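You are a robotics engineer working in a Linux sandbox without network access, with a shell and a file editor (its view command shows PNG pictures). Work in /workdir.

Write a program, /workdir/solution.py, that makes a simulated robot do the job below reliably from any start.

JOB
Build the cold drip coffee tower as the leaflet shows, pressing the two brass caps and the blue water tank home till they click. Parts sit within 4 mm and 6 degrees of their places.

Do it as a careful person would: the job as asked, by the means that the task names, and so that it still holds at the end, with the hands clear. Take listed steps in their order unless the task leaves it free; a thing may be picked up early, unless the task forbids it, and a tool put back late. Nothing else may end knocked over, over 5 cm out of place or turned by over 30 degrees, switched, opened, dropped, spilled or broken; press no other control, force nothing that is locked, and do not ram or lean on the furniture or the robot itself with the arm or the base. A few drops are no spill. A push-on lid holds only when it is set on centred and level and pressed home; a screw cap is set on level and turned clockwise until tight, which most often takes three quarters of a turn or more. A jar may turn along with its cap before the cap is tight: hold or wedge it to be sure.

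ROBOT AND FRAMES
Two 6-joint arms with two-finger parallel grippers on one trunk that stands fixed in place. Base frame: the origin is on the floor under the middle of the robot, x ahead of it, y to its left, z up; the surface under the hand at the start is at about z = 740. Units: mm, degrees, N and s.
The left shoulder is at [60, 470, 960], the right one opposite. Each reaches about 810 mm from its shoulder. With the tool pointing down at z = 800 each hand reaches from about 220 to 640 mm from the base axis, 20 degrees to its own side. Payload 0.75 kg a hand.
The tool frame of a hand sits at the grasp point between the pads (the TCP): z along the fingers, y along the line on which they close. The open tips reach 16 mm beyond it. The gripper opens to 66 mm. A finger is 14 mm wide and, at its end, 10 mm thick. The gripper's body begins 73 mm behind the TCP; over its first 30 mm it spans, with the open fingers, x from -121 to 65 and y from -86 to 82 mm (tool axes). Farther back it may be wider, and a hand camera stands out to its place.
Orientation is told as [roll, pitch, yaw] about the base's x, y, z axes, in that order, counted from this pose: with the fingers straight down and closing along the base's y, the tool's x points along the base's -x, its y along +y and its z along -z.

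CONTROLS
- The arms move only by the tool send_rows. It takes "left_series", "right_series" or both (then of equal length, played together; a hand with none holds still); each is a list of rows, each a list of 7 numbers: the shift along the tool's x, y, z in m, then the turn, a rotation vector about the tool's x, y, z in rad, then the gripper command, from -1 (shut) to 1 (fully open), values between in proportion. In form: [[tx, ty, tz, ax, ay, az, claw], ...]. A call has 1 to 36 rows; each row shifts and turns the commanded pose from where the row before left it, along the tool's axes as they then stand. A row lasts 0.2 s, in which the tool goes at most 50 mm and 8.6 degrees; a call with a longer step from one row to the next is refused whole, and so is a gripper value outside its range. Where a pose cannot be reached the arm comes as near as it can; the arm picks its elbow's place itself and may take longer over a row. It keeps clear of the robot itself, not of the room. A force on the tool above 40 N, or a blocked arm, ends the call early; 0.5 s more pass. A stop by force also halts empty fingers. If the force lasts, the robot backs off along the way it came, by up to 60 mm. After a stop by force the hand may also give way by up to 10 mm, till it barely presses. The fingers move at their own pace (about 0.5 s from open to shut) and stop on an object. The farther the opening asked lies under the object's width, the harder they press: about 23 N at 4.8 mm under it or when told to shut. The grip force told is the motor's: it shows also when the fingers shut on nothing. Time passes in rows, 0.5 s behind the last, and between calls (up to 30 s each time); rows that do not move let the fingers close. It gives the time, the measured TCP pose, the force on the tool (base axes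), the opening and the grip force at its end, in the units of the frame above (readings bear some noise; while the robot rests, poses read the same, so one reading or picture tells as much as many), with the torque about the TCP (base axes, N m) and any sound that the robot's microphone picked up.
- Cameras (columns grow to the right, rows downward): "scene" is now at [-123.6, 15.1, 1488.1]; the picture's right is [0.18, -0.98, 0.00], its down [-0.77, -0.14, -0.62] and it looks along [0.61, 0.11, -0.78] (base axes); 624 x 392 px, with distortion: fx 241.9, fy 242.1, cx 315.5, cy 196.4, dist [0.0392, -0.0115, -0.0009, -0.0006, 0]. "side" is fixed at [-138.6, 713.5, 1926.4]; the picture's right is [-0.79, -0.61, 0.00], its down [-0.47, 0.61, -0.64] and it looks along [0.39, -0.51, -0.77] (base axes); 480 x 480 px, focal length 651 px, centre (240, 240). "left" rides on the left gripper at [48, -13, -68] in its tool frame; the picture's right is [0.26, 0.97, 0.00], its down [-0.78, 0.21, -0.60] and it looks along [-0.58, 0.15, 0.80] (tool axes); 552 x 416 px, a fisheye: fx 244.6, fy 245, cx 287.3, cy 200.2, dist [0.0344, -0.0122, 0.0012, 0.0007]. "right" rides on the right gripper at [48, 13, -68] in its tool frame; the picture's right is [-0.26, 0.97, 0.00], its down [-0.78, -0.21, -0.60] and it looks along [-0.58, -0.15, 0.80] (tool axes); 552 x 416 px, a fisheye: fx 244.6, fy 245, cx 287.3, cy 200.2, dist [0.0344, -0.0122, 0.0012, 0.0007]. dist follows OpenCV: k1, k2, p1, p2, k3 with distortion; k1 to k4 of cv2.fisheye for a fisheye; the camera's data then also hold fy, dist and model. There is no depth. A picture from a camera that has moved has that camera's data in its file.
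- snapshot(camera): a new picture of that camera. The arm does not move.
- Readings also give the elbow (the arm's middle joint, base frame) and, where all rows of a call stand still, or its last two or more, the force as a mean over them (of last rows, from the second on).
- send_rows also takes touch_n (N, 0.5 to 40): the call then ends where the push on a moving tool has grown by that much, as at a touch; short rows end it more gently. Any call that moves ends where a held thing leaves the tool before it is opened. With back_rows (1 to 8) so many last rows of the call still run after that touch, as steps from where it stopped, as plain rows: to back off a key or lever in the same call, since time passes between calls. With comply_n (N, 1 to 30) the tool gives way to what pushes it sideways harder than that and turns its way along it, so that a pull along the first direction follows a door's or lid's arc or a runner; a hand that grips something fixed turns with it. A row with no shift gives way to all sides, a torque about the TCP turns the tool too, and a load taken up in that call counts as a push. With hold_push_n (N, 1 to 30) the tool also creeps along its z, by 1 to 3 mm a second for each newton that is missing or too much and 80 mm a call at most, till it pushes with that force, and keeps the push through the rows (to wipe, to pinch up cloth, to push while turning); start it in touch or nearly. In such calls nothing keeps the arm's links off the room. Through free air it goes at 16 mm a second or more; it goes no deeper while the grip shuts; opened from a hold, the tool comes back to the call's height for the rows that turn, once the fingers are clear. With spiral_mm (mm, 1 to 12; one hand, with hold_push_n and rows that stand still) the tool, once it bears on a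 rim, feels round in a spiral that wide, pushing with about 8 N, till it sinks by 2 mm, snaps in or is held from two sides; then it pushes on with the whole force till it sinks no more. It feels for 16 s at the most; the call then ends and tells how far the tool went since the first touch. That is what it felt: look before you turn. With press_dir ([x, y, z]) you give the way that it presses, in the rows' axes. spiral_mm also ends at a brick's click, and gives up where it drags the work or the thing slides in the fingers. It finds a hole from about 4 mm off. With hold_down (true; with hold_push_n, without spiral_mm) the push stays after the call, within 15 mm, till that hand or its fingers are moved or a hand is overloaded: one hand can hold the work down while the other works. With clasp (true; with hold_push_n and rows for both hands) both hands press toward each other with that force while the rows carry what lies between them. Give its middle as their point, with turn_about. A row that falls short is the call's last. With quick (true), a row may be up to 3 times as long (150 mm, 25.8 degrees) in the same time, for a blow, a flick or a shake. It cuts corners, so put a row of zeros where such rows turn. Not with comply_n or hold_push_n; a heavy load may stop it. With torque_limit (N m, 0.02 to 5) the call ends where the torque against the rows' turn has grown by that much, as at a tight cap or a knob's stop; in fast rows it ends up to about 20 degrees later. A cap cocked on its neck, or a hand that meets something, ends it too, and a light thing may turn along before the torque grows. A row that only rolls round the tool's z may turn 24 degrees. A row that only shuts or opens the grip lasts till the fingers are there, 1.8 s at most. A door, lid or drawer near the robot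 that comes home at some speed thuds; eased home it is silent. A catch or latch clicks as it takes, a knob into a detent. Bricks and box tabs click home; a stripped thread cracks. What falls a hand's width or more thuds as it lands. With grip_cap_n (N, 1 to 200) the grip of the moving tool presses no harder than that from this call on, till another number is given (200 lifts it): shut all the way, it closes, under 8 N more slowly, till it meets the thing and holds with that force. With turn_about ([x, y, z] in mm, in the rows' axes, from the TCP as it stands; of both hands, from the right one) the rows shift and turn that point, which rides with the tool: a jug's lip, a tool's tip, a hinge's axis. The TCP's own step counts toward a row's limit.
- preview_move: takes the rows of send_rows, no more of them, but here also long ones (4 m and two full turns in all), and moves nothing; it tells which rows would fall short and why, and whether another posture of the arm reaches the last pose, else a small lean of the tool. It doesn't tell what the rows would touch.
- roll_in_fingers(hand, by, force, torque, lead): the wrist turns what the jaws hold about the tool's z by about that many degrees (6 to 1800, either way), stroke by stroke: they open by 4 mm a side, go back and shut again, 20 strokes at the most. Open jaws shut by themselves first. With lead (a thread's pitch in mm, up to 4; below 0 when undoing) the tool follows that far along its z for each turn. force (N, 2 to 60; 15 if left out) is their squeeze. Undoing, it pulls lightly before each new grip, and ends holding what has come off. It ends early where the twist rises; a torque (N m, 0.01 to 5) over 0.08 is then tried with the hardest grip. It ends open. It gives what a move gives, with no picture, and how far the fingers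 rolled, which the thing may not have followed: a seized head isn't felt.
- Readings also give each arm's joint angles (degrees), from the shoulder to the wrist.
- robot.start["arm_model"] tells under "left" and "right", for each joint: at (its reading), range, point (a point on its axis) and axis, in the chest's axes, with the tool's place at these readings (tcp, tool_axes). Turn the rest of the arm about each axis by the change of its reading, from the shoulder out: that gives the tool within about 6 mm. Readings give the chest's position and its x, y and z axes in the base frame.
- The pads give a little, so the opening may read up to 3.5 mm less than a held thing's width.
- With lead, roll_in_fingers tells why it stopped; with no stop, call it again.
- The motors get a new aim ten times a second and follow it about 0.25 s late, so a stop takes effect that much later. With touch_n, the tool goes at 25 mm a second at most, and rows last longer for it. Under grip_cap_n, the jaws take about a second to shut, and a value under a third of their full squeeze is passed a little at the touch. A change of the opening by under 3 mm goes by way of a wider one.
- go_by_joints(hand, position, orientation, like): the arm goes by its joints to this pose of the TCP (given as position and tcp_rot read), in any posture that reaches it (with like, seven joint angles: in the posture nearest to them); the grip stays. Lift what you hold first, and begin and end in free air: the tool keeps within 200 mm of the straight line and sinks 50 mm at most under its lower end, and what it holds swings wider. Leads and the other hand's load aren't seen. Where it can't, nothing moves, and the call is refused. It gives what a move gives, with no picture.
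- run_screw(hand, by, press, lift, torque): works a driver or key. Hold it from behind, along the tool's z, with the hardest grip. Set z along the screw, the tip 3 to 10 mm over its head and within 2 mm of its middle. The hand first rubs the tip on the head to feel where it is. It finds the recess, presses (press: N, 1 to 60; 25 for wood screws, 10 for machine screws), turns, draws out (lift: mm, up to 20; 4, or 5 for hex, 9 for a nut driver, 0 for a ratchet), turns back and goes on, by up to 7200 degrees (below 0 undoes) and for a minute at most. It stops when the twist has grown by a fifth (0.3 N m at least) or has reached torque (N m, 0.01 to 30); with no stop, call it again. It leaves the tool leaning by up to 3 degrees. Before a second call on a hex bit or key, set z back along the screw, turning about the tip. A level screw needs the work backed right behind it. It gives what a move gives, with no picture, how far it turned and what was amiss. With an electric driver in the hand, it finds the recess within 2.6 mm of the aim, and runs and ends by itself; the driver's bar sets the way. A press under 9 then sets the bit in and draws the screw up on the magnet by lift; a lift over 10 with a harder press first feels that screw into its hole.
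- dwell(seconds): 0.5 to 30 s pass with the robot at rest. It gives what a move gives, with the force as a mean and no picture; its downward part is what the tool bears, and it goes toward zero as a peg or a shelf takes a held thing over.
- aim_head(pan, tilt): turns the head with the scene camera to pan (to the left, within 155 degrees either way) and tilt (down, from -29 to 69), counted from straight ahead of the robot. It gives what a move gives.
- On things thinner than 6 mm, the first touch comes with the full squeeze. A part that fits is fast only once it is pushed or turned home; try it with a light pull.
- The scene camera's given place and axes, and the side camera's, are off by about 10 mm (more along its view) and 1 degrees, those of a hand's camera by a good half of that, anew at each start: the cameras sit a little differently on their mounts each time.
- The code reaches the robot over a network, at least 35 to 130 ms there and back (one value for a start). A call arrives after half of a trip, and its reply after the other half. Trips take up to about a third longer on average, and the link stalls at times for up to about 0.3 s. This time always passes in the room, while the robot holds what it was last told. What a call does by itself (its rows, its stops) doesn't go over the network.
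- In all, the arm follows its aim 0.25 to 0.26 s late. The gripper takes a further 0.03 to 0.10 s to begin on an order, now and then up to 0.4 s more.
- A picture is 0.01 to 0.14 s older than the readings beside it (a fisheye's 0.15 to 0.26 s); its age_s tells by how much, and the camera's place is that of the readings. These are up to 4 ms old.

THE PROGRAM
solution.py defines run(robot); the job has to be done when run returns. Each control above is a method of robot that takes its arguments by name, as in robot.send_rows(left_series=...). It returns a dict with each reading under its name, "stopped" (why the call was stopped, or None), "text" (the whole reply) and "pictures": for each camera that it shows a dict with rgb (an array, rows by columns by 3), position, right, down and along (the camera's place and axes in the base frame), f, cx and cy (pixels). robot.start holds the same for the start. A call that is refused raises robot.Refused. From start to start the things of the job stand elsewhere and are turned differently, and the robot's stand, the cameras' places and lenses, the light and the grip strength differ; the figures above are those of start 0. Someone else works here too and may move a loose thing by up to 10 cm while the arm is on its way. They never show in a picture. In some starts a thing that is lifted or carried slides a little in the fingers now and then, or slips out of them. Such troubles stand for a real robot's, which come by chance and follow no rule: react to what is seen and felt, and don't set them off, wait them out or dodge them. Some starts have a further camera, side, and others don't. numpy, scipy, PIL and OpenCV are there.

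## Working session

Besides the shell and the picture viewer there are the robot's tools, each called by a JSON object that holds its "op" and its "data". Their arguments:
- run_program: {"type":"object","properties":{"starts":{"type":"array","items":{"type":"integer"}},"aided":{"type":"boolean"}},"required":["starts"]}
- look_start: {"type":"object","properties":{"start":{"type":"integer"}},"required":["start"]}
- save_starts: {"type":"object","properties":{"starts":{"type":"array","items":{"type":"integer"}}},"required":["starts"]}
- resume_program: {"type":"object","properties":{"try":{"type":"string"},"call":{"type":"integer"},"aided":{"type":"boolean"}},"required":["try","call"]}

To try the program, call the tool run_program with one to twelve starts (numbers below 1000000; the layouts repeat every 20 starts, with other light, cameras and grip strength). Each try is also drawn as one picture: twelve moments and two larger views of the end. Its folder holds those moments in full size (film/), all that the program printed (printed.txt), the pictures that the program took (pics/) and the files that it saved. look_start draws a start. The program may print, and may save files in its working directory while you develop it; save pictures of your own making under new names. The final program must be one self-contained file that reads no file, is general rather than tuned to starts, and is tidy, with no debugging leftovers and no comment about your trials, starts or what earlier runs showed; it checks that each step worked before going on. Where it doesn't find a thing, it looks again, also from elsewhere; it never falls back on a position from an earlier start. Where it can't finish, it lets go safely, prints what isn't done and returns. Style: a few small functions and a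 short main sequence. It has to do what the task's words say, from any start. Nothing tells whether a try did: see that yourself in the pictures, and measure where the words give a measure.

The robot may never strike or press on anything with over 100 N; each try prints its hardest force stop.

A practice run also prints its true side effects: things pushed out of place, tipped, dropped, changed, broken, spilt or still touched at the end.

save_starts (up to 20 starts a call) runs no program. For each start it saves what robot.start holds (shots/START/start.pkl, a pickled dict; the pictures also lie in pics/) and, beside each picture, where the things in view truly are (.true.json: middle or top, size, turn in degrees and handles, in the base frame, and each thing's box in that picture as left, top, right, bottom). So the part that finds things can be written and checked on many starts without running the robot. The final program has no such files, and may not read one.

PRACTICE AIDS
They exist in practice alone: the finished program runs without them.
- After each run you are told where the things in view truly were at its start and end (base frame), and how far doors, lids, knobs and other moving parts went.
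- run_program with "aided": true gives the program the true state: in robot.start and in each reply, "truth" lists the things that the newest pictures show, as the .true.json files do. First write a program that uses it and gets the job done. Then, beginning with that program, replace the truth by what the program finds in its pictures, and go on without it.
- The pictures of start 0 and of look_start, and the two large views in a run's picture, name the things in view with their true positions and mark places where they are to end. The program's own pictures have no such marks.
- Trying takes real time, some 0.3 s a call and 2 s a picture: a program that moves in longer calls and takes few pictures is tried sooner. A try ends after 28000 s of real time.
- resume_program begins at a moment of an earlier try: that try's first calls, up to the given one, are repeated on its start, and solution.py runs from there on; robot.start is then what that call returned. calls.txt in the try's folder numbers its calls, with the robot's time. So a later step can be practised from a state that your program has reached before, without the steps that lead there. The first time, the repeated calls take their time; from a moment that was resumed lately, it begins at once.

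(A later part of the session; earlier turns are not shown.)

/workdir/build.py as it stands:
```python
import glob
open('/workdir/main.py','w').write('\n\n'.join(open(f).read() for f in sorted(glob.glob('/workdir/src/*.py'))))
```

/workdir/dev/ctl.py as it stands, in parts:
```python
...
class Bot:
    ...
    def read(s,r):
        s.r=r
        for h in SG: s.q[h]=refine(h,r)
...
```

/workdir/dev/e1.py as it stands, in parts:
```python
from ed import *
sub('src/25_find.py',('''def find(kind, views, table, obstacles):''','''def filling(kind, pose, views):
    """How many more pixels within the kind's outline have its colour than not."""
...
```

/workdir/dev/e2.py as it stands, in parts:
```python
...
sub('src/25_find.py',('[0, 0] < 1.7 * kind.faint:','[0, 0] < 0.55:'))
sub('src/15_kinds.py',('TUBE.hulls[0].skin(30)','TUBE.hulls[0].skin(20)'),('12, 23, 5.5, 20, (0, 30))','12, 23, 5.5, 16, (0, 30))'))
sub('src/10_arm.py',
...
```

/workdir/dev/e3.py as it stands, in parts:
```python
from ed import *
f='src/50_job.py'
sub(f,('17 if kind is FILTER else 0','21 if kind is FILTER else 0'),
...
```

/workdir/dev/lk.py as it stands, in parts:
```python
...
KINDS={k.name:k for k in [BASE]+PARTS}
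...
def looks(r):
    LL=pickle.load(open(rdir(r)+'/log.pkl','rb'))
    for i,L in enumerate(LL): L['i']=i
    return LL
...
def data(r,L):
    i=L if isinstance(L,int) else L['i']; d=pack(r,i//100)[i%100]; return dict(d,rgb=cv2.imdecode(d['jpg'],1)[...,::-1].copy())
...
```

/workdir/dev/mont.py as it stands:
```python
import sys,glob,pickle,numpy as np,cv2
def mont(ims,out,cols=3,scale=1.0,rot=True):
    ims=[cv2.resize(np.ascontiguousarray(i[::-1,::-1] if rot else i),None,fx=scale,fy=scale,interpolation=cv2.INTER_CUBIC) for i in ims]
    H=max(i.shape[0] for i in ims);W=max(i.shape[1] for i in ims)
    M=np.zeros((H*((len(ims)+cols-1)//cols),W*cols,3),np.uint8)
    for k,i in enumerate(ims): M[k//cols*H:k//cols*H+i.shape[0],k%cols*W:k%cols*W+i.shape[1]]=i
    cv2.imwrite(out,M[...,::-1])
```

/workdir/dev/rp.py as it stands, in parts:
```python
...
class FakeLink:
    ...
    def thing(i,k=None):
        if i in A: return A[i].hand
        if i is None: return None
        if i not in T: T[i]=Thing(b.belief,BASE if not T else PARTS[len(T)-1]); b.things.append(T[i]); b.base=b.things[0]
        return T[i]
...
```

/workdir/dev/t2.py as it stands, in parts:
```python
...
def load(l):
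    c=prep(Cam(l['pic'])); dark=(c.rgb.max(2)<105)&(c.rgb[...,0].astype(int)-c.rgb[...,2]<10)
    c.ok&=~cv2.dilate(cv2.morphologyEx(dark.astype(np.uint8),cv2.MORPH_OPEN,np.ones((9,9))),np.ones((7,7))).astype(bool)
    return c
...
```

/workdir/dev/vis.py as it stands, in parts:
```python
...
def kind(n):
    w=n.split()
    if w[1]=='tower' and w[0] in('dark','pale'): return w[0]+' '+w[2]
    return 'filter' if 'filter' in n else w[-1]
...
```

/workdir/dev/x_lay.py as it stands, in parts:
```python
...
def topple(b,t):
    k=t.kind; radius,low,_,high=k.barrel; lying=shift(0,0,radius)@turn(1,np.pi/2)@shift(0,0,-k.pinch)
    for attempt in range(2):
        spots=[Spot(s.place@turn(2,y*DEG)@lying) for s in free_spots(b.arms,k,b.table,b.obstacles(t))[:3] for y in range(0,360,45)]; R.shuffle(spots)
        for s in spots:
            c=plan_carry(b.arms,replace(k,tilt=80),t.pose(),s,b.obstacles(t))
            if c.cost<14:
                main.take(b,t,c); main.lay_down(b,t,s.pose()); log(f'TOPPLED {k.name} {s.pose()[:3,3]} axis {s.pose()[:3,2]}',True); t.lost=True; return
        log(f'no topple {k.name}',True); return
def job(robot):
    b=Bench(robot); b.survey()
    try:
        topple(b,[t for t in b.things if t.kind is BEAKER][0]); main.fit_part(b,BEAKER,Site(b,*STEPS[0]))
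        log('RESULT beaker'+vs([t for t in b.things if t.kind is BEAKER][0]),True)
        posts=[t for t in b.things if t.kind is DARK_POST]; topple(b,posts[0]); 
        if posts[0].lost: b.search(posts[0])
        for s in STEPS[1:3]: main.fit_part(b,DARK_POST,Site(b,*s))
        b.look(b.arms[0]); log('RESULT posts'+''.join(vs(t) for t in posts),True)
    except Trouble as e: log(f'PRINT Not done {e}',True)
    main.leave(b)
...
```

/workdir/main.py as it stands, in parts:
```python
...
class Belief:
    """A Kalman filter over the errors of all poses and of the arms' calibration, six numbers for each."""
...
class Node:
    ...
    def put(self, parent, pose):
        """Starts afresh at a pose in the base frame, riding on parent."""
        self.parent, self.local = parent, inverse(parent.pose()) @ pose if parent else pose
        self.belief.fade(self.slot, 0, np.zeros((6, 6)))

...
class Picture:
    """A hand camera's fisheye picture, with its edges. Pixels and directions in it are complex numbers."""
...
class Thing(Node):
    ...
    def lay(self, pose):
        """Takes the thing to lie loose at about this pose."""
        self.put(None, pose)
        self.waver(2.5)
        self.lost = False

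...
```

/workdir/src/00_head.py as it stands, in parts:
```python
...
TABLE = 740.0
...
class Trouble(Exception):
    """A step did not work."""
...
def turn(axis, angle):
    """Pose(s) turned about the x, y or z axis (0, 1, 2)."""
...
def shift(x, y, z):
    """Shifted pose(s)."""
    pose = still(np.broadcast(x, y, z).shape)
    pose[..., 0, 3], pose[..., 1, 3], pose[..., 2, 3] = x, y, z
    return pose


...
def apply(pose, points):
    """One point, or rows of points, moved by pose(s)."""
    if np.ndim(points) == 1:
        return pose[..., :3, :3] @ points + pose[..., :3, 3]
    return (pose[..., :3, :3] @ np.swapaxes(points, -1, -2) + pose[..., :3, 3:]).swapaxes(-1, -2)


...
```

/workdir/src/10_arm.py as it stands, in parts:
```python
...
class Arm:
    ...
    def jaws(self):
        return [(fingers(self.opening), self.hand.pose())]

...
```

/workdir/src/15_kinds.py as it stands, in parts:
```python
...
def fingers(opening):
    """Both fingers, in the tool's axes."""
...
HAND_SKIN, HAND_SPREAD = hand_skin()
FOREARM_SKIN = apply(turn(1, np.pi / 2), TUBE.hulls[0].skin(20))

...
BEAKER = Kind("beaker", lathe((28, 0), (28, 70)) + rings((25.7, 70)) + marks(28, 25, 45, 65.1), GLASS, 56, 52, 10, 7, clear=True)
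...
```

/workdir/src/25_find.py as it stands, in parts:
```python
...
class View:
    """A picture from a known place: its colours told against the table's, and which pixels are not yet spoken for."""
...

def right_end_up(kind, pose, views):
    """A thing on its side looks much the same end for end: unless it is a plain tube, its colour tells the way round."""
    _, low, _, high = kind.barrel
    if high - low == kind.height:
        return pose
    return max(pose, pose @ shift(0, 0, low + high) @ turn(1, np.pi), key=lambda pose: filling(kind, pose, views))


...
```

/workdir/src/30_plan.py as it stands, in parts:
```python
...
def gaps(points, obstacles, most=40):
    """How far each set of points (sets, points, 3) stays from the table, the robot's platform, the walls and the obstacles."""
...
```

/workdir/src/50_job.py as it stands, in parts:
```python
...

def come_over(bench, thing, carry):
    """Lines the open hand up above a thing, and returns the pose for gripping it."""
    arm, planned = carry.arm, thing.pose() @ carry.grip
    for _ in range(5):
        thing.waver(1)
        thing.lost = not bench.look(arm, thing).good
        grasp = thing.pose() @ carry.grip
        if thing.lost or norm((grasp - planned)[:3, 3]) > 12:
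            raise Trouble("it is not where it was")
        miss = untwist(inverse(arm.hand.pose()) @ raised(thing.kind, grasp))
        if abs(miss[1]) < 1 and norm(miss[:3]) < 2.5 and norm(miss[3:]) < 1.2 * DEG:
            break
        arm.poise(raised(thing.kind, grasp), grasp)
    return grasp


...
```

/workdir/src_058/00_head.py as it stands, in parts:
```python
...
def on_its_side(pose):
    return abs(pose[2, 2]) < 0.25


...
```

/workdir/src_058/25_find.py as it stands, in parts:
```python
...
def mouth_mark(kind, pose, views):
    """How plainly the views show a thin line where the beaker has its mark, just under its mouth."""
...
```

View /workdir/v/a.png

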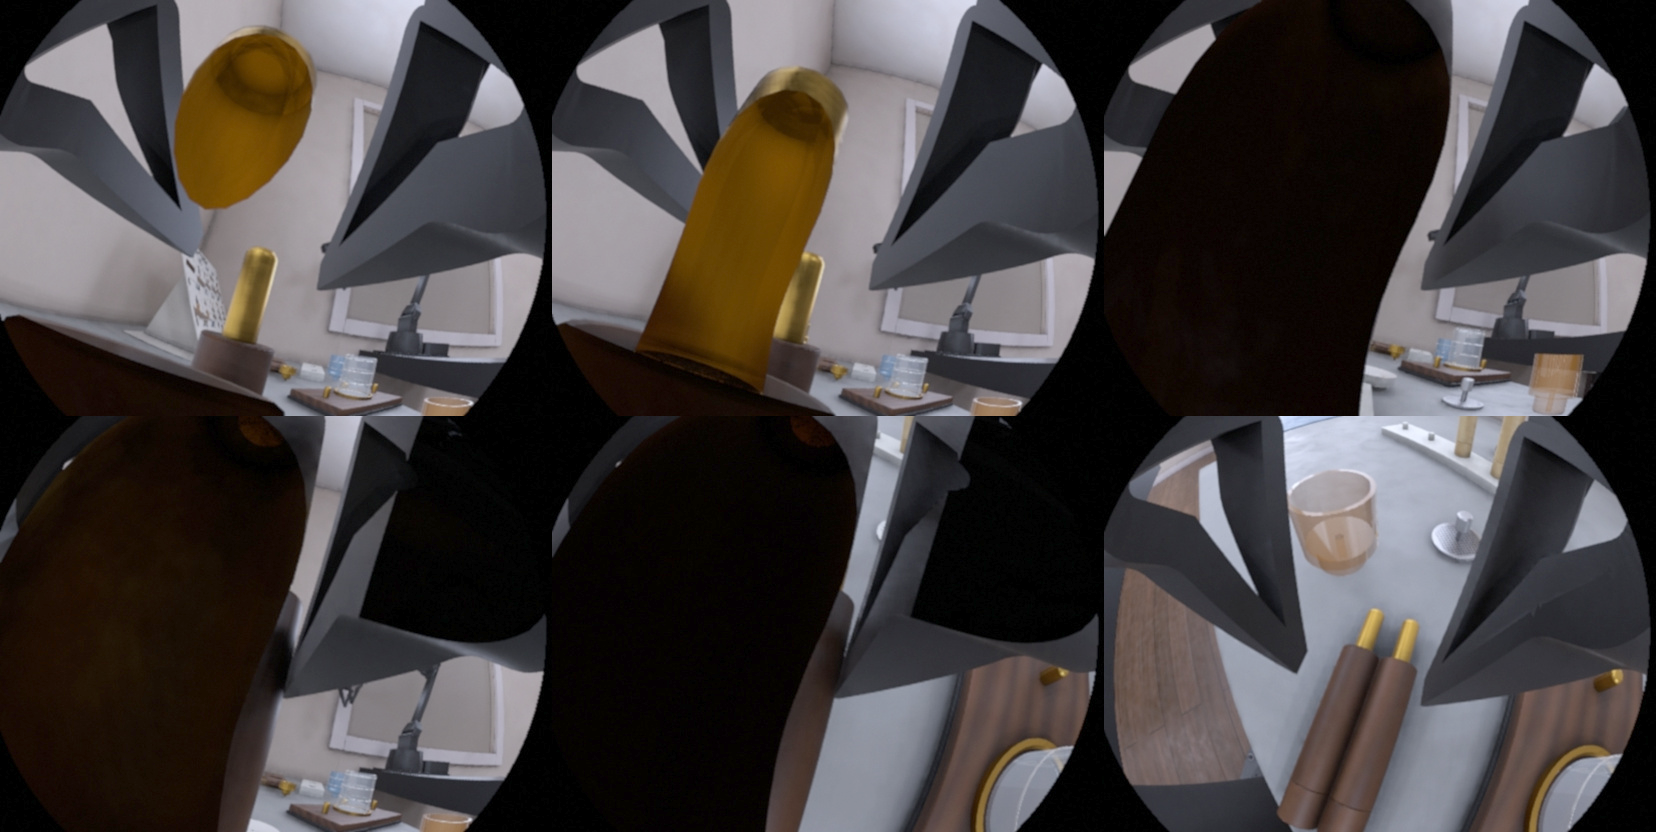

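```bash
cd /workdir && sed -n 1,38p src/30_plan.py; sed -n 57,136p src/30_plan.py; cat > dev/t_bt.py <<'E'
"how near other things come to the space between the fingers, at each logged grip and let-go"
import sys; sys.path[:0]=['/workdir/dev','/workdir']
from lk import *
P=np.array([(x,0,z) for z in range(-16,-73,-8) for x in np.linspace(*np.interp([z,z],[-72,-33,-16],[1,1,1])*[np.interp(z,[-72,-33,-16],[-33,-20,-14]),np.interp(z,[-72,-33,-16],[24,24,14])],6)])
R={}
for d in sorted(glob.glob('runs/04[79]_*')+glob.glob('runs/05[0135]_*')+glob.glob('runs/058_start510')):
    try: LL=pickle.load(open(d+'/log.pkl','rb'))
    except Exception: continue
    for i,L in enumerate(LL):
        if L['fn'] in('grip','seat'):
            k=L['things'][L['focus']][0]
            ob=[(KINDS[t[0]].shape,t[1]) for j,t in enumerate(L['things']) if j!=L['focus'] and not t[5] and not(k=='filter' and t[0]=='funnel')]
            R.setdefault((k,L['fn']),[]).append((round(float(gaps(apply(L['hand'],P)[None],ob)[0])),d[-12:],i))
for k,v in R.items(): v.sort(); print(k,len(v),v[:3])
E
python3 dev/t_bt.py
```

```text
# ---------------------------------------------------------------- planning

def gaps(points, obstacles, most=40):
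    """How far each set of points (sets, points, 3) stays from the table, the robot's platform, the walls and the obstacles."""
    x, y, z = np.ascontiguousarray(np.moveaxis(points, -1, 0), np.float32)
    mounts = np.maximum(np.sqrt((x - 60) ** 2 + (abs(y) - 470) ** 2) - 90, z - 1020)
    gap = np.minimum(np.minimum(mounts, np.maximum(x - 172, z - 840)).min(1), most)
    low, high = (np.array([end(values, 1) for values in (x, y, z)]).T for end in (np.min, np.max))
    gap = np.min([gap, low[:, 2] - TABLE, 890 - high[:, 0], 610 - high[:, 1], 610 + low[:, 1]], 0)
    for shape, pose in obstacles:
        corners = np.float32(apply(pose, shape.corners))
        least, greatest = corners.min(0) - most, corners.max(0) + most
        near = np.flatnonzero(((low < greatest) & (high > least)).all(1) & (gap > -5))
        boxed = [(values[near] > a) & (values[near] < b) for values, a, b in zip((x, y, z), least, greatest)]
        sets, which = np.nonzero(np.all(boxed, 0))
        if len(sets):
            own = apply(np.float32(inverse(pose)), points[near[sets], which])
            np.minimum.at(gap, near[sets], np.min([hull.heights(own).max(0) for hull in shape.hulls], 0).astype(gap.dtype))
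    return gap


def hand_points(opening):
    return HAND_SKIN + np.outer(HAND_SPREAD * opening, [0, 1, 0])


def room_for(kind):
    """The opening that passes round a thing."""
    return min(kind.width + 22, OPEN)


def strain(q):
    """How awkward joint angles are: outstretched, near a limit or the wrist's singular point, or twisted."""
    spare = np.minimum((q - LOWEST) / DEG - [4, 4, 3, 4, 3, 4], (HIGHEST - q) / DEG - [4, 0.8, 4, 4, 4, 4])
    near = np.maximum(1 - spare / [16, 10, 28, 16, 16, 16], 0)
    cost = 5 * (near ** 2).sum(-1) + (q[..., 3] / (90 * DEG)) ** 2 + (q[..., 5] / (150 * DEG)) ** 2
    return np.where((spare > 0).all(-1), cost, np.inf)


def visit_costs(arm, kind, hands, obstacles, closer):
    """What it costs to take or leave a thing with the hand at each pose: infinite where it can't be done."""
    stations = np.stack([hands, raised(kind, hands)], -3)
    q = arm.solve(stations)
    costs = strain(q - arm.offset).mean(-1) + (np.ptp(q[..., 3], axis=-1) / (20 * DEG)) ** 2
    for balk in arm.balks:
        costs += 8 * np.exp(-(((hands - balk) * [2, 2, 2, 0.01]) ** 2).sum((-2, -1)))
    costs = np.where(np.isnan(costs), np.inf, costs)
    able = np.isfinite(costs)
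    if able.any():
        poses, points = np.float32(stations[able].reshape(-1, 4, 4)), np.float32(hand_points(room_for(kind)))
        tips, rest = (gaps(apply(poses, points[some]), obstacles, 20) for some in (points[:, 2] > -20, points[:, 2] <= -20))
        forearm = gaps(apply(np.float32(arm.frames(q[able].reshape(-1, 6))[1]), np.float32(FOREARM_SKIN)), obstacles, 26)
        gap = np.min([tips + 4, rest, forearm - 6], 0).reshape(-1, 2).min(1)
        costs[able] += np.where(gap > arm.margin - closer, (np.maximum(20 - gap, 0) / 7) ** 2, np.inf)
    return costs


@dataclass
class Spot:
    """A place on the bare table."""
    place: np.ndarray
    drop: float = 0
    supports: tuple = ()

    def pose(self):
        return self.place


@dataclass
class Carry:
    """A way to take a thing somewhere: the arm, its hand's pose in the thing's axes, and the thing's goal."""
    cost: float
    arm: Arm = None
    grip: np.ndarray = None
    goal: Spot = None


def cheapest(carries):
    return min(carries, key=lambda carry: carry.cost, default=Carry(np.inf))


def carry_costs(arm, kind, pose, holds, obstacles, closer=0):
    """The least cost of each hold at a pose of the thing, and the turn about its axis that gives it."""
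    hands = pose @ spins(kind) @ holds[:, None]
    costs = visit_costs(arm, kind, hands, obstacles, closer)
    if lean_of(pose) > 20 * DEG:
        costs += (hands[..., 2, 1] / 0.1) ** 2
    return costs.min(1), spins(kind)[costs.argmin(1)]


def plan_carry(arms, kind, start, goal, obstacles):
    """The cheapest way for one of the arms to carry a thing from a pose to a goal."""
    end, best = shift(0, 0, goal.drop) @ goal.pose(), Carry(np.inf)
    holds, costs = grips(kind, min(apply(pose, [0, 0, kind.pinch])[2] for pose in (start, end)) - TABLE)
    for arm in arms:
        taking, spin = carry_costs(arm, kind, start, holds, obstacles)
        able = np.flatnonzero(costs + taking < best.cost)
        if len(able):
            total = (costs + taking)[able] + carry_costs(arm, kind, end, holds[able], obstacles)[0]
            if total.min() < best.cost:
                best = Carry(total.min(), arm, (spin @ holds)[able[total.argmin()]], goal)
    return best


def free_spots(arms, kind, table, obstacles):
    """A few spots on the table with room for a kind, those that both arms reach best first."""
    places = np.array(list(product(range(300, 600, 15), range(-330, 331, 15), [TABLE + 100])), float)
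    radius, yaws = (55, [0]) if kind.round else (100, [0, 45, 90, 135])
    ring = [(r * np.cos(a), r * np.sin(a), z)
            for r, a, z in product(np.linspace(10, radius, 4), np.arange(16) * np.pi / 8, (6, 28))]
    free = gaps(places[:, None] + ring, [(shape, shift(0, 0, 100) @ pose) for shape, pose in obstacles])
    far = np.max([norm(places[:, :2] - arm.shoulder[:2], axis=1) for arm in arms], 0)
    merit, spots = np.where((free > 0) & within(table, places, radius), np.minimum(free, 25) * 3 - far, -np.inf), []
    while len(spots) < 5 and np.isfinite(merit.max()):
        place = places[merit.argmax()]
        merit[norm(places - place, axis=1) < 70] = -np.inf
        spots += [Spot(shift(place[0], place[1], TABLE) @ turn(2, yaw * DEG)) for yaw in yaws]
    return spots

('beaker', 'grip') 88 [(10, '049_start404', 109), (13, '049_start404', 107), (36, '049_start404', 121)]
('beaker', 'seat') 72 [(37, '058_start510', 62), (39, '049_start404', 139), (40, '047_start325', 58)]
('dark post', 'grip') 160 [(-8, '058_start510', 67), (19, '055_start485', 172), (21, '051_start419', 51)]
('dark post', 'seat') 170 [(4, '053_start463', 54), (5, '050_start403', 73), (5, '055_start483', 75)]
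('dark shelf', 'grip') 72 [(17, '055_start482', 85), (20, '055_start482', 76), (23, '050_start402', 163)]
('dark shelf', 'seat') 68 [(13, '055_start482', 94), (14, '050_start402', 158), (22, '050_start402', 172)]
('funnel', 'grip') 79 [(12, '053_start455', 125), (32, '053_start460', 104), (39, '050_start402', 188)]
('funnel', 'seat') 69 [(25, '051_start417', 110), (25, '053_start455', 132), (25, '053_start457', 121)]
('filter', 'grip') 83 [(29, '050_start403', 104), (30, '053_start463', 111), (30, '055_start483', 123)]
('filter', 'seat') 80 [(36, '047_start349', 116), (40, '047_start325', 136), (40, '047_start325', 148)]
('dish', 'grip') 82 [(19, '051_start417', 139), (19, '053_start457', 149), (20, '047_start357', 152)]
('dish', 'seat') 76 [(11, '051_start417', 146), (12, '047_start357', 159), (12, '053_start457', 156)]
('pale post', 'grip') 152 [(7, '055_start486', 221), (17, '055_start486', 143), (18, '055_start486', 180)]
('pale post', 'seat') 147 [(10, '055_start483', 155), (12, '050_start403', 147), (12, '053_start459', 163)]
('pale shelf', 'grip') 71 [(20, '050_start401', 240), (21, '050_start402', 289), (21, '055_start481', 156)]
('pale shelf', 'seat') 81 [(16, '050_start402', 284), (20, '050_start402', 298), (25, '050_start401', 249)]
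('cap', 'grip') 142 [(6, '047_start352', 187), (6, '051_start412', 176), (6, '051_start412', 181)]
('cap', 'seat') 124 [(16, '055_start481', 232), (17, '050_start407', 317), (17, '053_start463', 190)]
('nozzle', 'grip') 69 [(23, '055_start480', 245), (24, '047_start352', 239), (25, '049_start400', 190)]
('nozzle', 'seat') 63 [(15, '047_start349', 223), (16, '055_start480', 252), (20, '047_start340', 210)]
('tank', 'grip') 65 [(32, '055_start491', 52), (39, '055_start481', 269), (40, '047_start325', 249)]
('tank', 'seat') 64 [(21, '049_start384', 253), (21, '049_start424', 240), (21, '053_start460', 223)]
('lid', 'grip') 77 [(26, '047_start335', 235), (26, '049_start404', 347), (26, '050_start407', 356)]
('lid', 'seat') 74 [(18, '047_start335', 242), (18, '049_start404', 354), (18, '053_start455', 279)]
```

```bash
cd /workdir && rm -rf src && cp -r src_058 src && python3 - <<'E'
def sub(p,*pairs):
    s=open(p).read()
    for a,b in pairs:
        assert s.count(a)==1,(p,a,s.count(a)); s=s.replace(a,b)
    open(p,'w').write(s)
sub('src/15_kinds.py',('''FOREARM_SKIN = ''','''THROAT = np.float32([(x, 0, z) for z in range(-16, -73, -8) for x in np.linspace(0.35 * z - 8, min(4 - 0.6 * z, 24), 6)])
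FOREARM_SKIN = '''))
sub('src/30_plan.py',('''        gap = np.min([tips + 4, rest, forearm - 6], 0).reshape(-1, 2).min(1)
''','''        between = gaps(apply(poses, THROAT), obstacles, 4)  # nothing else may stand between the fingers
        gap = np.min([tips + 4, rest, forearm - 6, 3 * between + 8], 0).reshape(-1, 2).min(1)
'''))
sub('src/25_find.py',
('''def right_end_up(kind, pose, views):
    """A thing on its side looks much the same end for end: its colour or, for the beaker, its mark tells the way round."""
    _, low, _, high = kind.barrel
    cue = mouth_mark if kind is BEAKER else filling
    return max(pose, pose @ shift(0, 0, low + high) @ turn(1, np.pi), key=lambda pose: cue(kind, pose, views))
''','''def right_end_up(kind, pose, views, margin=0):
    """A thing on its side looks much the same end for end: its colour or, for the beaker, its mark tells the way round."""
    _, low, _, high = kind.barrel
    cue, other = mouth_mark if kind is BEAKER else filling, pose @ shift(0, 0, low + high) @ turn(1, np.pi)
    return other if cue(kind, other, views) > cue(kind, pose, views) + margin else pose
'''))
sub('src/50_job.py',
('''def come_over(bench, thing, carry):
''','''def check_ends(arm, thing):
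    """Makes sure, from close by, of the way round that the beaker lies if it has toppled."""
    pose = thing.pose()
    if thing.kind is BEAKER and on_its_side(pose):
        seen = right_end_up(BEAKER, pose, [View(arm.picture, arm.camera.pose(), arm.jaws())], margin=8)
        if seen is not pose:
            thing.lay(seen)
            raise Trouble("it lies the other way round")


def come_over(bench, thing, carry):
'''),
('''            raise Trouble("it is not where it was")
''','''            raise Trouble("it is not where it was")
        check_ends(arm, thing)
'''))
s=open('dev/x_lay.py').read()
a=s.index("        posts=[t for t"); b=s.index("    except Trouble as e")
s=s[:a]+s[b:]
s=s.replace("t.lost=True; return","t.put(None,shift(*apply(t.pose(),k.middle)[:2],TABLE)); t.lost=True; return")
open('dev/x_lay2.py','w').write(s)
E
python3 build.py && cat > dev/t_fl4.py <<'E'
import os; os.environ['OPENBLAS_NUM_THREADS']='1'
import sys; sys.path[:0]=['/workdir/dev','/workdir']
from lk import *
F=shift(0,0,70)@turn(1,np.pi)
for d in sorted(glob.glob('runs/05[4578]_*')):
    r=d[5:]; out=[]
    try: LL=looks(r)
    except Exception: continue
    for L in LL:
        if L['fn']=='come_over' and L['things'][L['focus']][0]=='beaker' and on_its_side(p:=L['things'][L['focus']][1]):
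            v=[View(Picture(data(r,L)),L['cam'],[(fingers(L['opening']),L['hand'])])]
            out.append(f"L{L['i']}:{mouth_mark(BEAKER,p,v)-mouth_mark(BEAKER,p@F,v):+.0f}")
    if out:
        T=[t['tilt'] for L in LL for t in L['truth'] if 'beaker' in t['name']]
        print(r,'end tilt',T[-1],' '.join(out))
L=looks('058_start510')[67]
ob=[(KINDS[t[0]].shape,t[1]) for j,t in enumerate(L['things']) if j!=L['focus'] and not t[5]]
print('between',gaps(apply(L['hand'][None],THROAT),ob,4))
E
python3 dev/t_fl4.py
```

```text
054_start468 end tilt 180 L50:-29 L51:-33
054_start471 end tilt 180 L56:-25 L57:-22
055_start480 end tilt 180 L61:-56 L62:-41
057_start504 end tilt 0 L46:+32 L47:+25
057_start505 end tilt 0 L48:+40 L49:+38
057_start506 end tilt 180 L46:+0 L47:-0 L48:-0 L53:-32 L54:-36
057_start507 end tilt 0 L45:+36 L46:+38
057_start508 end tilt 0 L46:+20 L47:+12
057_start509 end tilt 0 L43:+12 L44:+9
058_start510 end tilt 0 L46:+25 L47:+29 L48:+20
058_start511 end tilt 0 L44:+35 L45:+23
058_start512 end tilt 180 L43:-38 L44:-43 L45:-39 L46:-44 L47:-41
058_start513 end tilt 0 L42:+33 L43:+31
058_start514 end tilt 0 L43:+40 L44:+43
058_start526 end tilt 0 L46:+40
between [-7.6]
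```

```bash
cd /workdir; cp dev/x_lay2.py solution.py
```

```text
(no output)
```

{"op": "run_program", "data": {"starts": [506,512,515,516,517,518], "aided": true}}

```text
start 506: the program ran to its end; ended at 364 s after 168 calls; force stops 0; side effects: none; picture: runs/059_start506/film.png
truly, at the start (base frame, mm): coffee tower base middle [428.0, -21.0, 759.0], turned -85.0 degrees; dark tower post middle [483.0, 314.0, 811.0], turned -89.0 degrees; pale tower post middle [485.0, 198.0, 802.0], turned -89.0 degrees; dark tower post middle [484.0, 256.0, 811.0], turned -89.0 degrees; pale tower post middle [486.0, 140.0, 802.0], turned -89.0 degrees; dark tower shelf middle [489.0, -367.0, 758.0], turned -96.0 degrees; pale tower shelf middle [578.0, -375.0, 758.0], turned -96.0 degrees; small glass beaker middle [579.0, 43.0, 775.0], turned 31.0 degrees; amber coffee funnel middle [386.0, 157.0, 770.0], turned 57.0 degrees; steel filter disc middle [335.0, 409.0, 754.0], turned 61.0 degrees; white drip dish middle [636.0, 233.0, 748.0], turned 168.0 degrees; brass drip nozzle middle [304.0, -86.0, 757.0], turned 102.0 degrees; wooden tank lid middle [468.0, 443.0, 753.0], turned -12.0 degrees; brass post cap middle [323.0, 79.0, 750.0], turned -162.0 degrees; brass post cap middle [401.0, -430.0, 750.0], turned -22.0 degrees; blue water tank middle [284.0, -369.0, 768.0], turned -33.0 degrees
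truly, at the end (base frame, mm): coffee tower base middle [428.0, -21.0, 759.0], turned -85.0 degrees; dark tower post middle [483.0, 314.0, 811.0], turned -89.0 degrees; pale tower post middle [485.0, 198.0, 802.0], turned -89.0 degrees; dark tower post middle [484.0, 256.0, 811.0], turned -89.0 degrees; pale tower post middle [486.0, 140.0, 802.0], turned -89.0 degrees; dark tower shelf middle [489.0, -367.0, 758.0], turned -96.0 degrees; pale tower shelf middle [578.0, -375.0, 758.0], turned -96.0 degrees; small glass beaker middle [428.0, -22.0, 795.0], turned 118.0 degrees; amber coffee funnel middle [386.0, 157.0, 770.0], turned 57.0 degrees; steel filter disc middle [335.0, 409.0, 754.0], turned 61.0 degrees; white drip dish middle [636.0, 233.0, 748.0], turned 168.0 degrees; brass drip nozzle middle [304.0, -86.0, 757.0], turned 102.0 degrees; wooden tank lid middle [468.0, 443.0, 753.0], turned -12.0 degrees; brass post cap middle [323.0, 79.0, 750.0], turned -162.0 degrees; brass post cap middle [401.0, -430.0, 750.0], turned -22.0 degrees; blue water tank middle [284.0, -369.0, 768.0], turned -33.0 degrees

start 512: the program ran to its end; ended at 315 s after 145 calls; force stops 0; side effects: none; picture: runs/059_start512/film.png
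truly, at the start (base frame, mm): coffee tower base middle [400.0, 14.0, 759.0], turned -130.0 degrees; dark tower post middle [527.0, 366.0, 811.0], turned -90.0 degrees; pale tower post middle [526.0, 250.0, 802.0], turned -90.0 degrees; dark tower post middle [526.0, 308.0, 811.0], turned -90.0 degrees; pale tower post middle [526.0, 192.0, 802.0], turned -90.0 degrees; dark tower shelf middle [503.0, -321.0, 758.0], turned -95.0 degrees; pale tower shelf middle [593.0, -329.0, 758.0], turned -95.0 degrees; small glass beaker middle [665.0, 60.0, 775.0], turned -82.0 degrees; amber coffee funnel middle [574.0, 29.0, 770.0], turned 34.0 degrees; steel filter disc middle [339.0, 428.0, 754.0], turned 94.0 degrees; white drip dish middle [354.0, 238.0, 748.0], turned 85.0 degrees; brass drip nozzle middle [507.0, -165.0, 757.0], turned 76.0 degrees; wooden tank lid middle [675.0, 165.0, 753.0], turned -6.0 degrees; brass post cap middle [355.0, -465.0, 750.0], turned 113.0 degrees; brass post cap middle [451.0, -151.0, 750.0], turned -63.0 degrees; blue water tank middle [349.0, -211.0, 776.0], turned -65.0 degrees
truly, at the end (base frame, mm): coffee tower base middle [400.0, 14.0, 759.0], turned -130.0 degrees; dark tower post middle [527.0, 366.0, 811.0], turned -90.0 degrees; pale tower post middle [526.0, 250.0, 802.0], turned -90.0 degrees; dark tower post middle [526.0, 308.0, 811.0], turned -90.0 degrees; pale tower post middle [526.0, 192.0, 802.0], turned -90.0 degrees; dark tower shelf middle [503.0, -321.0, 758.0], turned -95.0 degrees; pale tower shelf middle [593.0, -329.0, 758.0], turned -95.0 degrees; small glass beaker middle [401.0, 14.0, 795.0], turned -50.0 degrees; amber coffee funnel middle [574.0, 29.0, 770.0], turned 34.0 degrees; steel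 filter disc middle [339.0, 428.0, 754.0], turned 94.0 degrees; white drip dish middle [354.0, 238.0, 748.0], turned 85.0 degrees; brass drip nozzle middle [507.0, -165.0, 757.0], turned 76.0 degrees; wooden tank lid middle [675.0, 165.0, 753.0], turned -6.0 degrees; brass post cap middle [355.0, -465.0, 750.0], turned 113.0 degrees; brass post cap middle [451.0, -151.0, 750.0], turned -63.0 degrees; blue water tank middle [349.0, -211.0, 776.0], turned -65.0 degrees

start 515: the program ran to its end; ended at 323 s after 143 calls; force stops 0; side effects: none; picture: runs/059_start515/film.png
truly, at the start (base frame, mm): coffee tower base middle [476.0, -115.0, 759.0], turned -89.0 degrees; dark tower post middle [509.0, 332.0, 811.0], turned -73.0 degrees; pale tower post middle [542.0, 221.0, 802.0], turned -73.0 degrees; dark tower post middle [525.0, 277.0, 811.0], turned -73.0 degrees; pale tower post middle [558.0, 166.0, 802.0], turned -73.0 degrees; dark tower shelf middle [489.0, -374.0, 758.0], turned -91.0 degrees; pale tower shelf middle [579.0, -376.0, 758.0], turned -91.0 degrees; small glass beaker middle [357.0, 126.0, 775.0], turned 83.0 degrees; amber coffee funnel middle [544.0, 40.0, 770.0], turned 17.0 degrees; steel filter disc middle [398.0, 41.0, 754.0], turned -168.0 degrees; white drip dish middle [695.0, 205.0, 748.0], turned -155.0 degrees; brass drip nozzle middle [336.0, -147.0, 757.0], turned 15.0 degrees; wooden tank lid middle [454.0, 424.0, 753.0], turned 78.0 degrees; brass post cap middle [340.0, -207.0, 750.0], turned 48.0 degrees; brass post cap middle [289.0, -361.0, 750.0], turned -148.0 degrees; blue water tank middle [395.0, -476.0, 776.0], turned -13.0 degrees
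truly, at the end (base frame, mm): coffee tower base middle [476.0, -115.0, 759.0], turned -89.0 degrees; dark tower post middle [509.0, 332.0, 811.0], turned -73.0 degrees; pale tower post middle [542.0, 221.0, 802.0], turned -73.0 degrees; dark tower post middle [525.0, 277.0, 811.0], turned -73.0 degrees; pale tower post middle [558.0, 166.0, 802.0], turned -73.0 degrees; dark tower shelf middle [489.0, -374.0, 758.0], turned -91.0 degrees; pale tower shelf middle [579.0, -376.0, 758.0], turned -91.0 degrees; small glass beaker middle [478.0, -115.0, 795.0], turned 3.0 degrees; amber coffee funnel middle [544.0, 40.0, 770.0], turned 17.0 degrees; steel filter disc middle [398.0, 41.0, 754.0], turned -168.0 degrees; white drip dish middle [695.0, 205.0, 748.0], turned -155.0 degrees; brass drip nozzle middle [336.0, -147.0, 757.0], turned 15.0 degrees; wooden tank lid middle [454.0, 424.0, 753.0], turned 78.0 degrees; brass post cap middle [340.0, -207.0, 750.0], turned 48.0 degrees; brass post cap middle [289.0, -361.0, 750.0], turned -148.0 degrees; blue water tank middle [395.0, -476.0, 776.0], turned -13.0 degrees

start 516: the program ran to its end; ended at 327 s after 153 calls; force stops 0; side effects: none; picture: runs/059_start516/film.png
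truly, at the start (base frame, mm): coffee tower base middle [366.0, -6.0, 759.0], turned 106.0 degrees; dark tower post middle [556.0, 327.0, 811.0], turned -90.0 degrees; pale tower post middle [556.0, 211.0, 802.0], turned -90.0 degrees; dark tower post middle [556.0, 269.0, 811.0], turned -90.0 degrees; pale tower post middle [556.0, 153.0, 802.0], turned -90.0 degrees; dark tower shelf middle [493.0, -334.0, 758.0], turned -69.0 degrees; pale tower shelf middle [578.0, -303.0, 758.0], turned -69.0 degrees; small glass beaker middle [401.0, 187.0, 775.0], turned 157.0 degrees; amber coffee funnel middle [512.0, -13.0, 770.0], turned -66.0 degrees; steel filter disc middle [679.0, 181.0, 754.0], turned 96.0 degrees; white drip dish middle [600.0, 53.0, 748.0], turned -3.0 degrees; brass drip nozzle middle [366.0, -208.0, 757.0], turned -122.0 degrees; wooden tank lid middle [440.0, 303.0, 753.0], turned -55.0 degrees; brass post cap middle [459.0, -204.0, 750.0], turned -75.0 degrees; brass post cap middle [586.0, -79.0, 750.0], turned 131.0 degrees; blue water tank middle [290.0, -383.0, 776.0], turned -142.0 degrees
truly, at the end (base frame, mm): coffee tower base middle [366.0, -6.0, 759.0], turned 106.0 degrees; dark tower post middle [556.0, 327.0, 811.0], turned -90.0 degrees; pale tower post middle [556.0, 211.0, 802.0], turned -90.0 degrees; dark tower post middle [556.0, 269.0, 811.0], turned -90.0 degrees; pale tower post middle [556.0, 153.0, 802.0], turned -90.0 degrees; dark tower shelf middle [493.0, -334.0, 758.0], turned -69.0 degrees; pale tower shelf middle [578.0, -303.0, 758.0], turned -69.0 degrees; small glass beaker middle [366.0, -7.0, 795.0], turned 135.0 degrees; amber coffee funnel middle [512.0, -13.0, 770.0], turned -66.0 degrees; steel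 filter disc middle [679.0, 181.0, 754.0], turned 96.0 degrees; white drip dish middle [600.0, 53.0, 748.0], turned -3.0 degrees; brass drip nozzle middle [366.0, -208.0, 757.0], turned -122.0 degrees; wooden tank lid middle [440.0, 303.0, 753.0], turned -55.0 degrees; brass post cap middle [459.0, -204.0, 750.0], turned -75.0 degrees; brass post cap middle [586.0, -79.0, 750.0], turned 131.0 degrees; blue water tank middle [290.0, -383.0, 776.0], turned -142.0 degrees

start 517: the program ran to its end; ended at 487 s after 198 calls; force stops 0; side effects: none; picture: runs/059_start517/film.png
truly, at the start (base frame, mm): coffee tower base middle [500.0, -135.0, 759.0], turned -180.0 degrees; dark tower post middle [657.0, 242.0, 811.0], turned -73.0 degrees; pale tower post middle [691.0, 131.0, 802.0], turned -73.0 degrees; dark tower post middle [674.0, 187.0, 811.0], turned -73.0 degrees; pale tower post middle [708.0, 76.0, 802.0], turned -73.0 degrees; dark tower shelf middle [497.0, -353.0, 758.0], turned -91.0 degrees; pale tower shelf middle [587.0, -354.0, 758.0], turned -91.0 degrees; small glass beaker middle [321.0, -118.0, 775.0], turned 83.0 degrees; amber coffee funnel middle [402.0, 274.0, 770.0], turned 119.0 degrees; steel filter disc middle [528.0, 173.0, 754.0], turned 35.0 degrees; white drip dish middle [294.0, 311.0, 748.0], turned -18.0 degrees; brass drip nozzle middle [339.0, 29.0, 757.0], turned 7.0 degrees; wooden tank lid middle [654.0, 427.0, 753.0], turned 44.0 degrees; brass post cap middle [424.0, -231.0, 750.0], turned 8.0 degrees; brass post cap middle [604.0, 5.0, 750.0], turned 170.0 degrees; blue water tank middle [326.0, -409.0, 776.0], turned -38.0 degrees
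truly, at the end (base frame, mm): coffee tower base middle [500.0, -135.0, 759.0], turned -180.0 degrees; dark tower post middle [657.0, 242.0, 811.0], turned -73.0 degrees; pale tower post middle [691.0, 131.0, 802.0], turned -73.0 degrees; dark tower post middle [674.0, 187.0, 811.0], turned -73.0 degrees; pale tower post middle [708.0, 76.0, 802.0], turned -73.0 degrees; dark tower shelf middle [497.0, -353.0, 758.0], turned -91.0 degrees; pale tower shelf middle [587.0, -354.0, 758.0], turned -91.0 degrees; small glass beaker middle [501.0, -135.0, 795.0], turned 147.0 degrees; amber coffee funnel middle [402.0, 274.0, 770.0], turned 119.0 degrees; steel filter disc middle [528.0, 173.0, 754.0], turned 35.0 degrees; white drip dish middle [294.0, 311.0, 748.0], turned -18.0 degrees; brass drip nozzle middle [339.0, 29.0, 757.0], turned 7.0 degrees; wooden tank lid middle [654.0, 427.0, 753.0], turned 44.0 degrees; brass post cap middle [424.0, -231.0, 750.0], turned 8.0 degrees; brass post cap middle [604.0, 5.0, 750.0], turned 170.0 degrees; blue water tank middle [326.0, -409.0, 776.0], turned -38.0 degrees

start 518: the program ran to its end; ended at 394 s after 166 calls; force stops 0; side effects: none; picture: runs/059_start518/film.png
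truly, at the start (base frame, mm): coffee tower base middle [446.0, -71.0, 759.0], turned 14.0 degrees; dark tower post middle [642.0, 202.0, 811.0], turned -94.0 degrees; pale tower post middle [633.0, 87.0, 802.0], turned -94.0 degrees; dark tower post middle [638.0, 144.0, 811.0], turned -94.0 degrees; pale tower post middle [629.0, 29.0, 802.0], turned -94.0 degrees; dark tower shelf middle [490.0, -394.0, 758.0], turned -87.0 degrees; pale tower shelf middle [580.0, -390.0, 758.0], turned -87.0 degrees; small glass beaker middle [422.0, 350.0, 775.0], turned -96.0 degrees; amber coffee funnel middle [410.0, 77.0, 770.0], turned -83.0 degrees; steel filter disc middle [347.0, 299.0, 754.0], turned -8.0 degrees; white drip dish middle [653.0, 299.0, 748.0], turned -124.0 degrees; brass drip nozzle middle [411.0, -528.0, 757.0], turned 18.0 degrees; wooden tank lid middle [550.0, 86.0, 753.0], turned 95.0 degrees; brass post cap middle [284.0, -371.0, 750.0], turned 105.0 degrees; brass post cap middle [322.0, -276.0, 750.0], turned -6.0 degrees; blue water tank middle [326.0, -364.0, 773.0], turned 94.0 degrees
truly, at the end (base frame, mm): coffee tower base middle [446.0, -71.0, 759.0], turned 14.0 degrees; dark tower post middle [642.0, 202.0, 811.0], turned -94.0 degrees; pale tower post middle [633.0, 87.0, 802.0], turned -94.0 degrees; dark tower post middle [638.0, 144.0, 811.0], turned -94.0 degrees; pale tower post middle [629.0, 29.0, 802.0], turned -94.0 degrees; dark tower shelf middle [490.0, -394.0, 758.0], turned -87.0 degrees; pale tower shelf middle [580.0, -390.0, 758.0], turned -87.0 degrees; small glass beaker middle [447.0, -72.0, 795.0], turned 125.0 degrees; amber coffee funnel middle [410.0, 77.0, 770.0], turned -83.0 degrees; steel filter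 disc middle [347.0, 299.0, 754.0], turned -8.0 degrees; white drip dish middle [653.0, 299.0, 748.0], turned -124.0 degrees; brass drip nozzle middle [411.0, -528.0, 757.0], turned 18.0 degrees; wooden tank lid middle [550.0, 86.0, 753.0], turned 95.0 degrees; brass post cap middle [284.0, -371.0, 750.0], turned 105.0 degrees; brass post cap middle [322.0, -276.0, 750.0], turned -6.0 degrees; blue water tank middle [326.0, -364.0, 773.0], turned 94.0 degrees
```

```bash
cd /workdir && cp good_056.py solution.py; for d in runs/059*; do echo == $d; grep '^\*' $d/detail.txt | grep -v MOVED | cut -c1-150; done
```

```text
== runs/059_start506
* c89 found tank e[-2.2 -0.1 1.4] lean 88.6/90 foot -12
* c89 axis [-0.6 -0.8 0.]
* c116 TOPPLED beaker [367. -15. 768.] axis [-1. 0. 0.]
* c133 found beaker e[-3.4 1.8 0.5] lean 90.8/90 foot -7
* c133 axis [-1. 0.1 -0.]
* c165 RESULT beaker e[-2.8 3.2 -0.] lean 0.0/0 foot 20
* c168 END looks 67 t364.2 wall 455 cpu 24 mem 433
== runs/059_start512
* c95 TOPPLED beaker [351.8 -156.8 768.] axis [-0.7 0.7 0.]
* c111 found beaker e[-4.5 5. 1.5] lean 87.6/90 foot -8
* c111 axis [-0.7 0.7 0.]
* c142 RESULT beaker e[-4.8 3.7 -0.] lean 0.0/0 foot 20
* c145 END looks 58 t315.3 wall 434 cpu 23 mem 396
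== runs/059_start515
* c94 TOPPLED beaker [366.8 8.2 768.] axis [-0.7 0.7 0.]
* c111 found beaker e[2.9 1.4 0.1] lean 90.2/90 foot -11
* c111 axis [-0.7 0.7 -0.]
* c141 RESULT beaker e[3.7 1.3 -0.] lean 0.0/0 foot 20
* c143 END looks 57 t323.0 wall 450 cpu 22 mem 418
== runs/059_start516
* c80 found filter e[3.5 3.4 0.] lean 0.0/0 foot 0
* c102 TOPPLED beaker [405. 247. 768.] axis [-0. -1. 0.]
* c118 found beaker e[1.2 1.9 0.4] lean 90.7/90 foot -10
* c118 axis [-0. -1. -0.]
* c151 RESULT beaker e[1.4 2.7 -0.] lean 0.0/0 foot 20
* c153 END looks 61 t326.8 wall 424 cpu 25 mem 422
== runs/059_start517
* c80 found dark post e[1.9 0.1 0.5] lean 0.0/0 foot 12
* c88 found dark post e[2.5 -1.5 0.5] lean 0.0/0 foot 12
* c96 found pale post e[1.1 -2.1 0.] lean 0.0/0 foot 12
* c104 found pale post e[2.4 -0.6 0.] lean 0.0/0 foot 12
* c121 found filter e[1.8 -0.6 0.] lean 0.0/0 foot 0
* c143 TOPPLED beaker [471.8 -36.8 768.] axis [-0.7 0.7 0.]
* c160 found beaker e[1.4 -2.1 0.2] lean 89.6/90 foot -7
* c160 axis [-0.7 0.7 0.]
* c196 RESULT beaker e[0.4 -1.1 -0.] lean 0.0/0 foot 20
* c198 END looks 78 t487.1 wall 580 cpu 32 mem 446
== runs/059_start518
* c82 found cap e[-0.3 -0.1 0.] lean 0.0/0 foot 0
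* c93 found tank e[0.3 0. 1.4] lean 38.5/39 foot -16
* c93 axis [-0.6 0. 0.8]
* c115 TOPPLED beaker [315. 53. 768.] axis [0. 1. 0.]
* c132 found beaker e[5.1 0. 0.8] lean 88.7/90 foot -11
* c132 axis [-0.1 1. 0.]
* c164 RESULT beaker e[2.1 -0.8 -0.] lean 0.0/0 foot 20
* c166 END looks 64 t394.1 wall 499 cpu 25 mem 441
```

```bash
cd /workdir && python3 - <<'E'
import sys; sys.path[:0]=['/workdir/dev','/workdir']
from lk import *
from types import SimpleNamespace as S
for r,i in (('058_start512',43),('058_start513',42),('058_start513',35)):
    L=looks(r)[i]; t=Thing(Belief(),BEAKER); t.lay([x for x in L['things'] if x[0]=='beaker'][0][1]); a0=t.pose()[:3,2].copy(); m0=apply(t.pose(),BEAKER.middle)
    arm=S(picture=Picture(data(r,L)),camera=S(pose=lambda:L['cam']),jaws=lambda:[(fingers(L['opening']),L['hand'])])
    try: check_ends(arm,t); msg='kept'
    except Trouble as e: msg=str(e)
    print(r,i,msg,a0,'->',t.pose()[:3,2],'middle moved',round(norm(apply(t.pose(),BEAKER.middle)-m0),2))
E
awk 'length>132' main.py | wc -l; python3 -m pyflakes main.py 2>&1 | head -3; cp main.py cand_060.py; cp -r src src_060; cp cand_060.py solution.py
```

```text
058_start512 43 it lies the other way round [ 0.7 -0.7  0. ] -> [-0.7  0.7 -0. ] middle moved 0.0
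058_start513 42 kept [-0.7  0.7  0. ] -> [-0.7  0.7  0. ] middle moved 0.0
058_start513 35 kept [-0. -0.  1.] -> [-0. -0.  1.] middle moved 0.0
0
python3.13: No module named pyflakes
```

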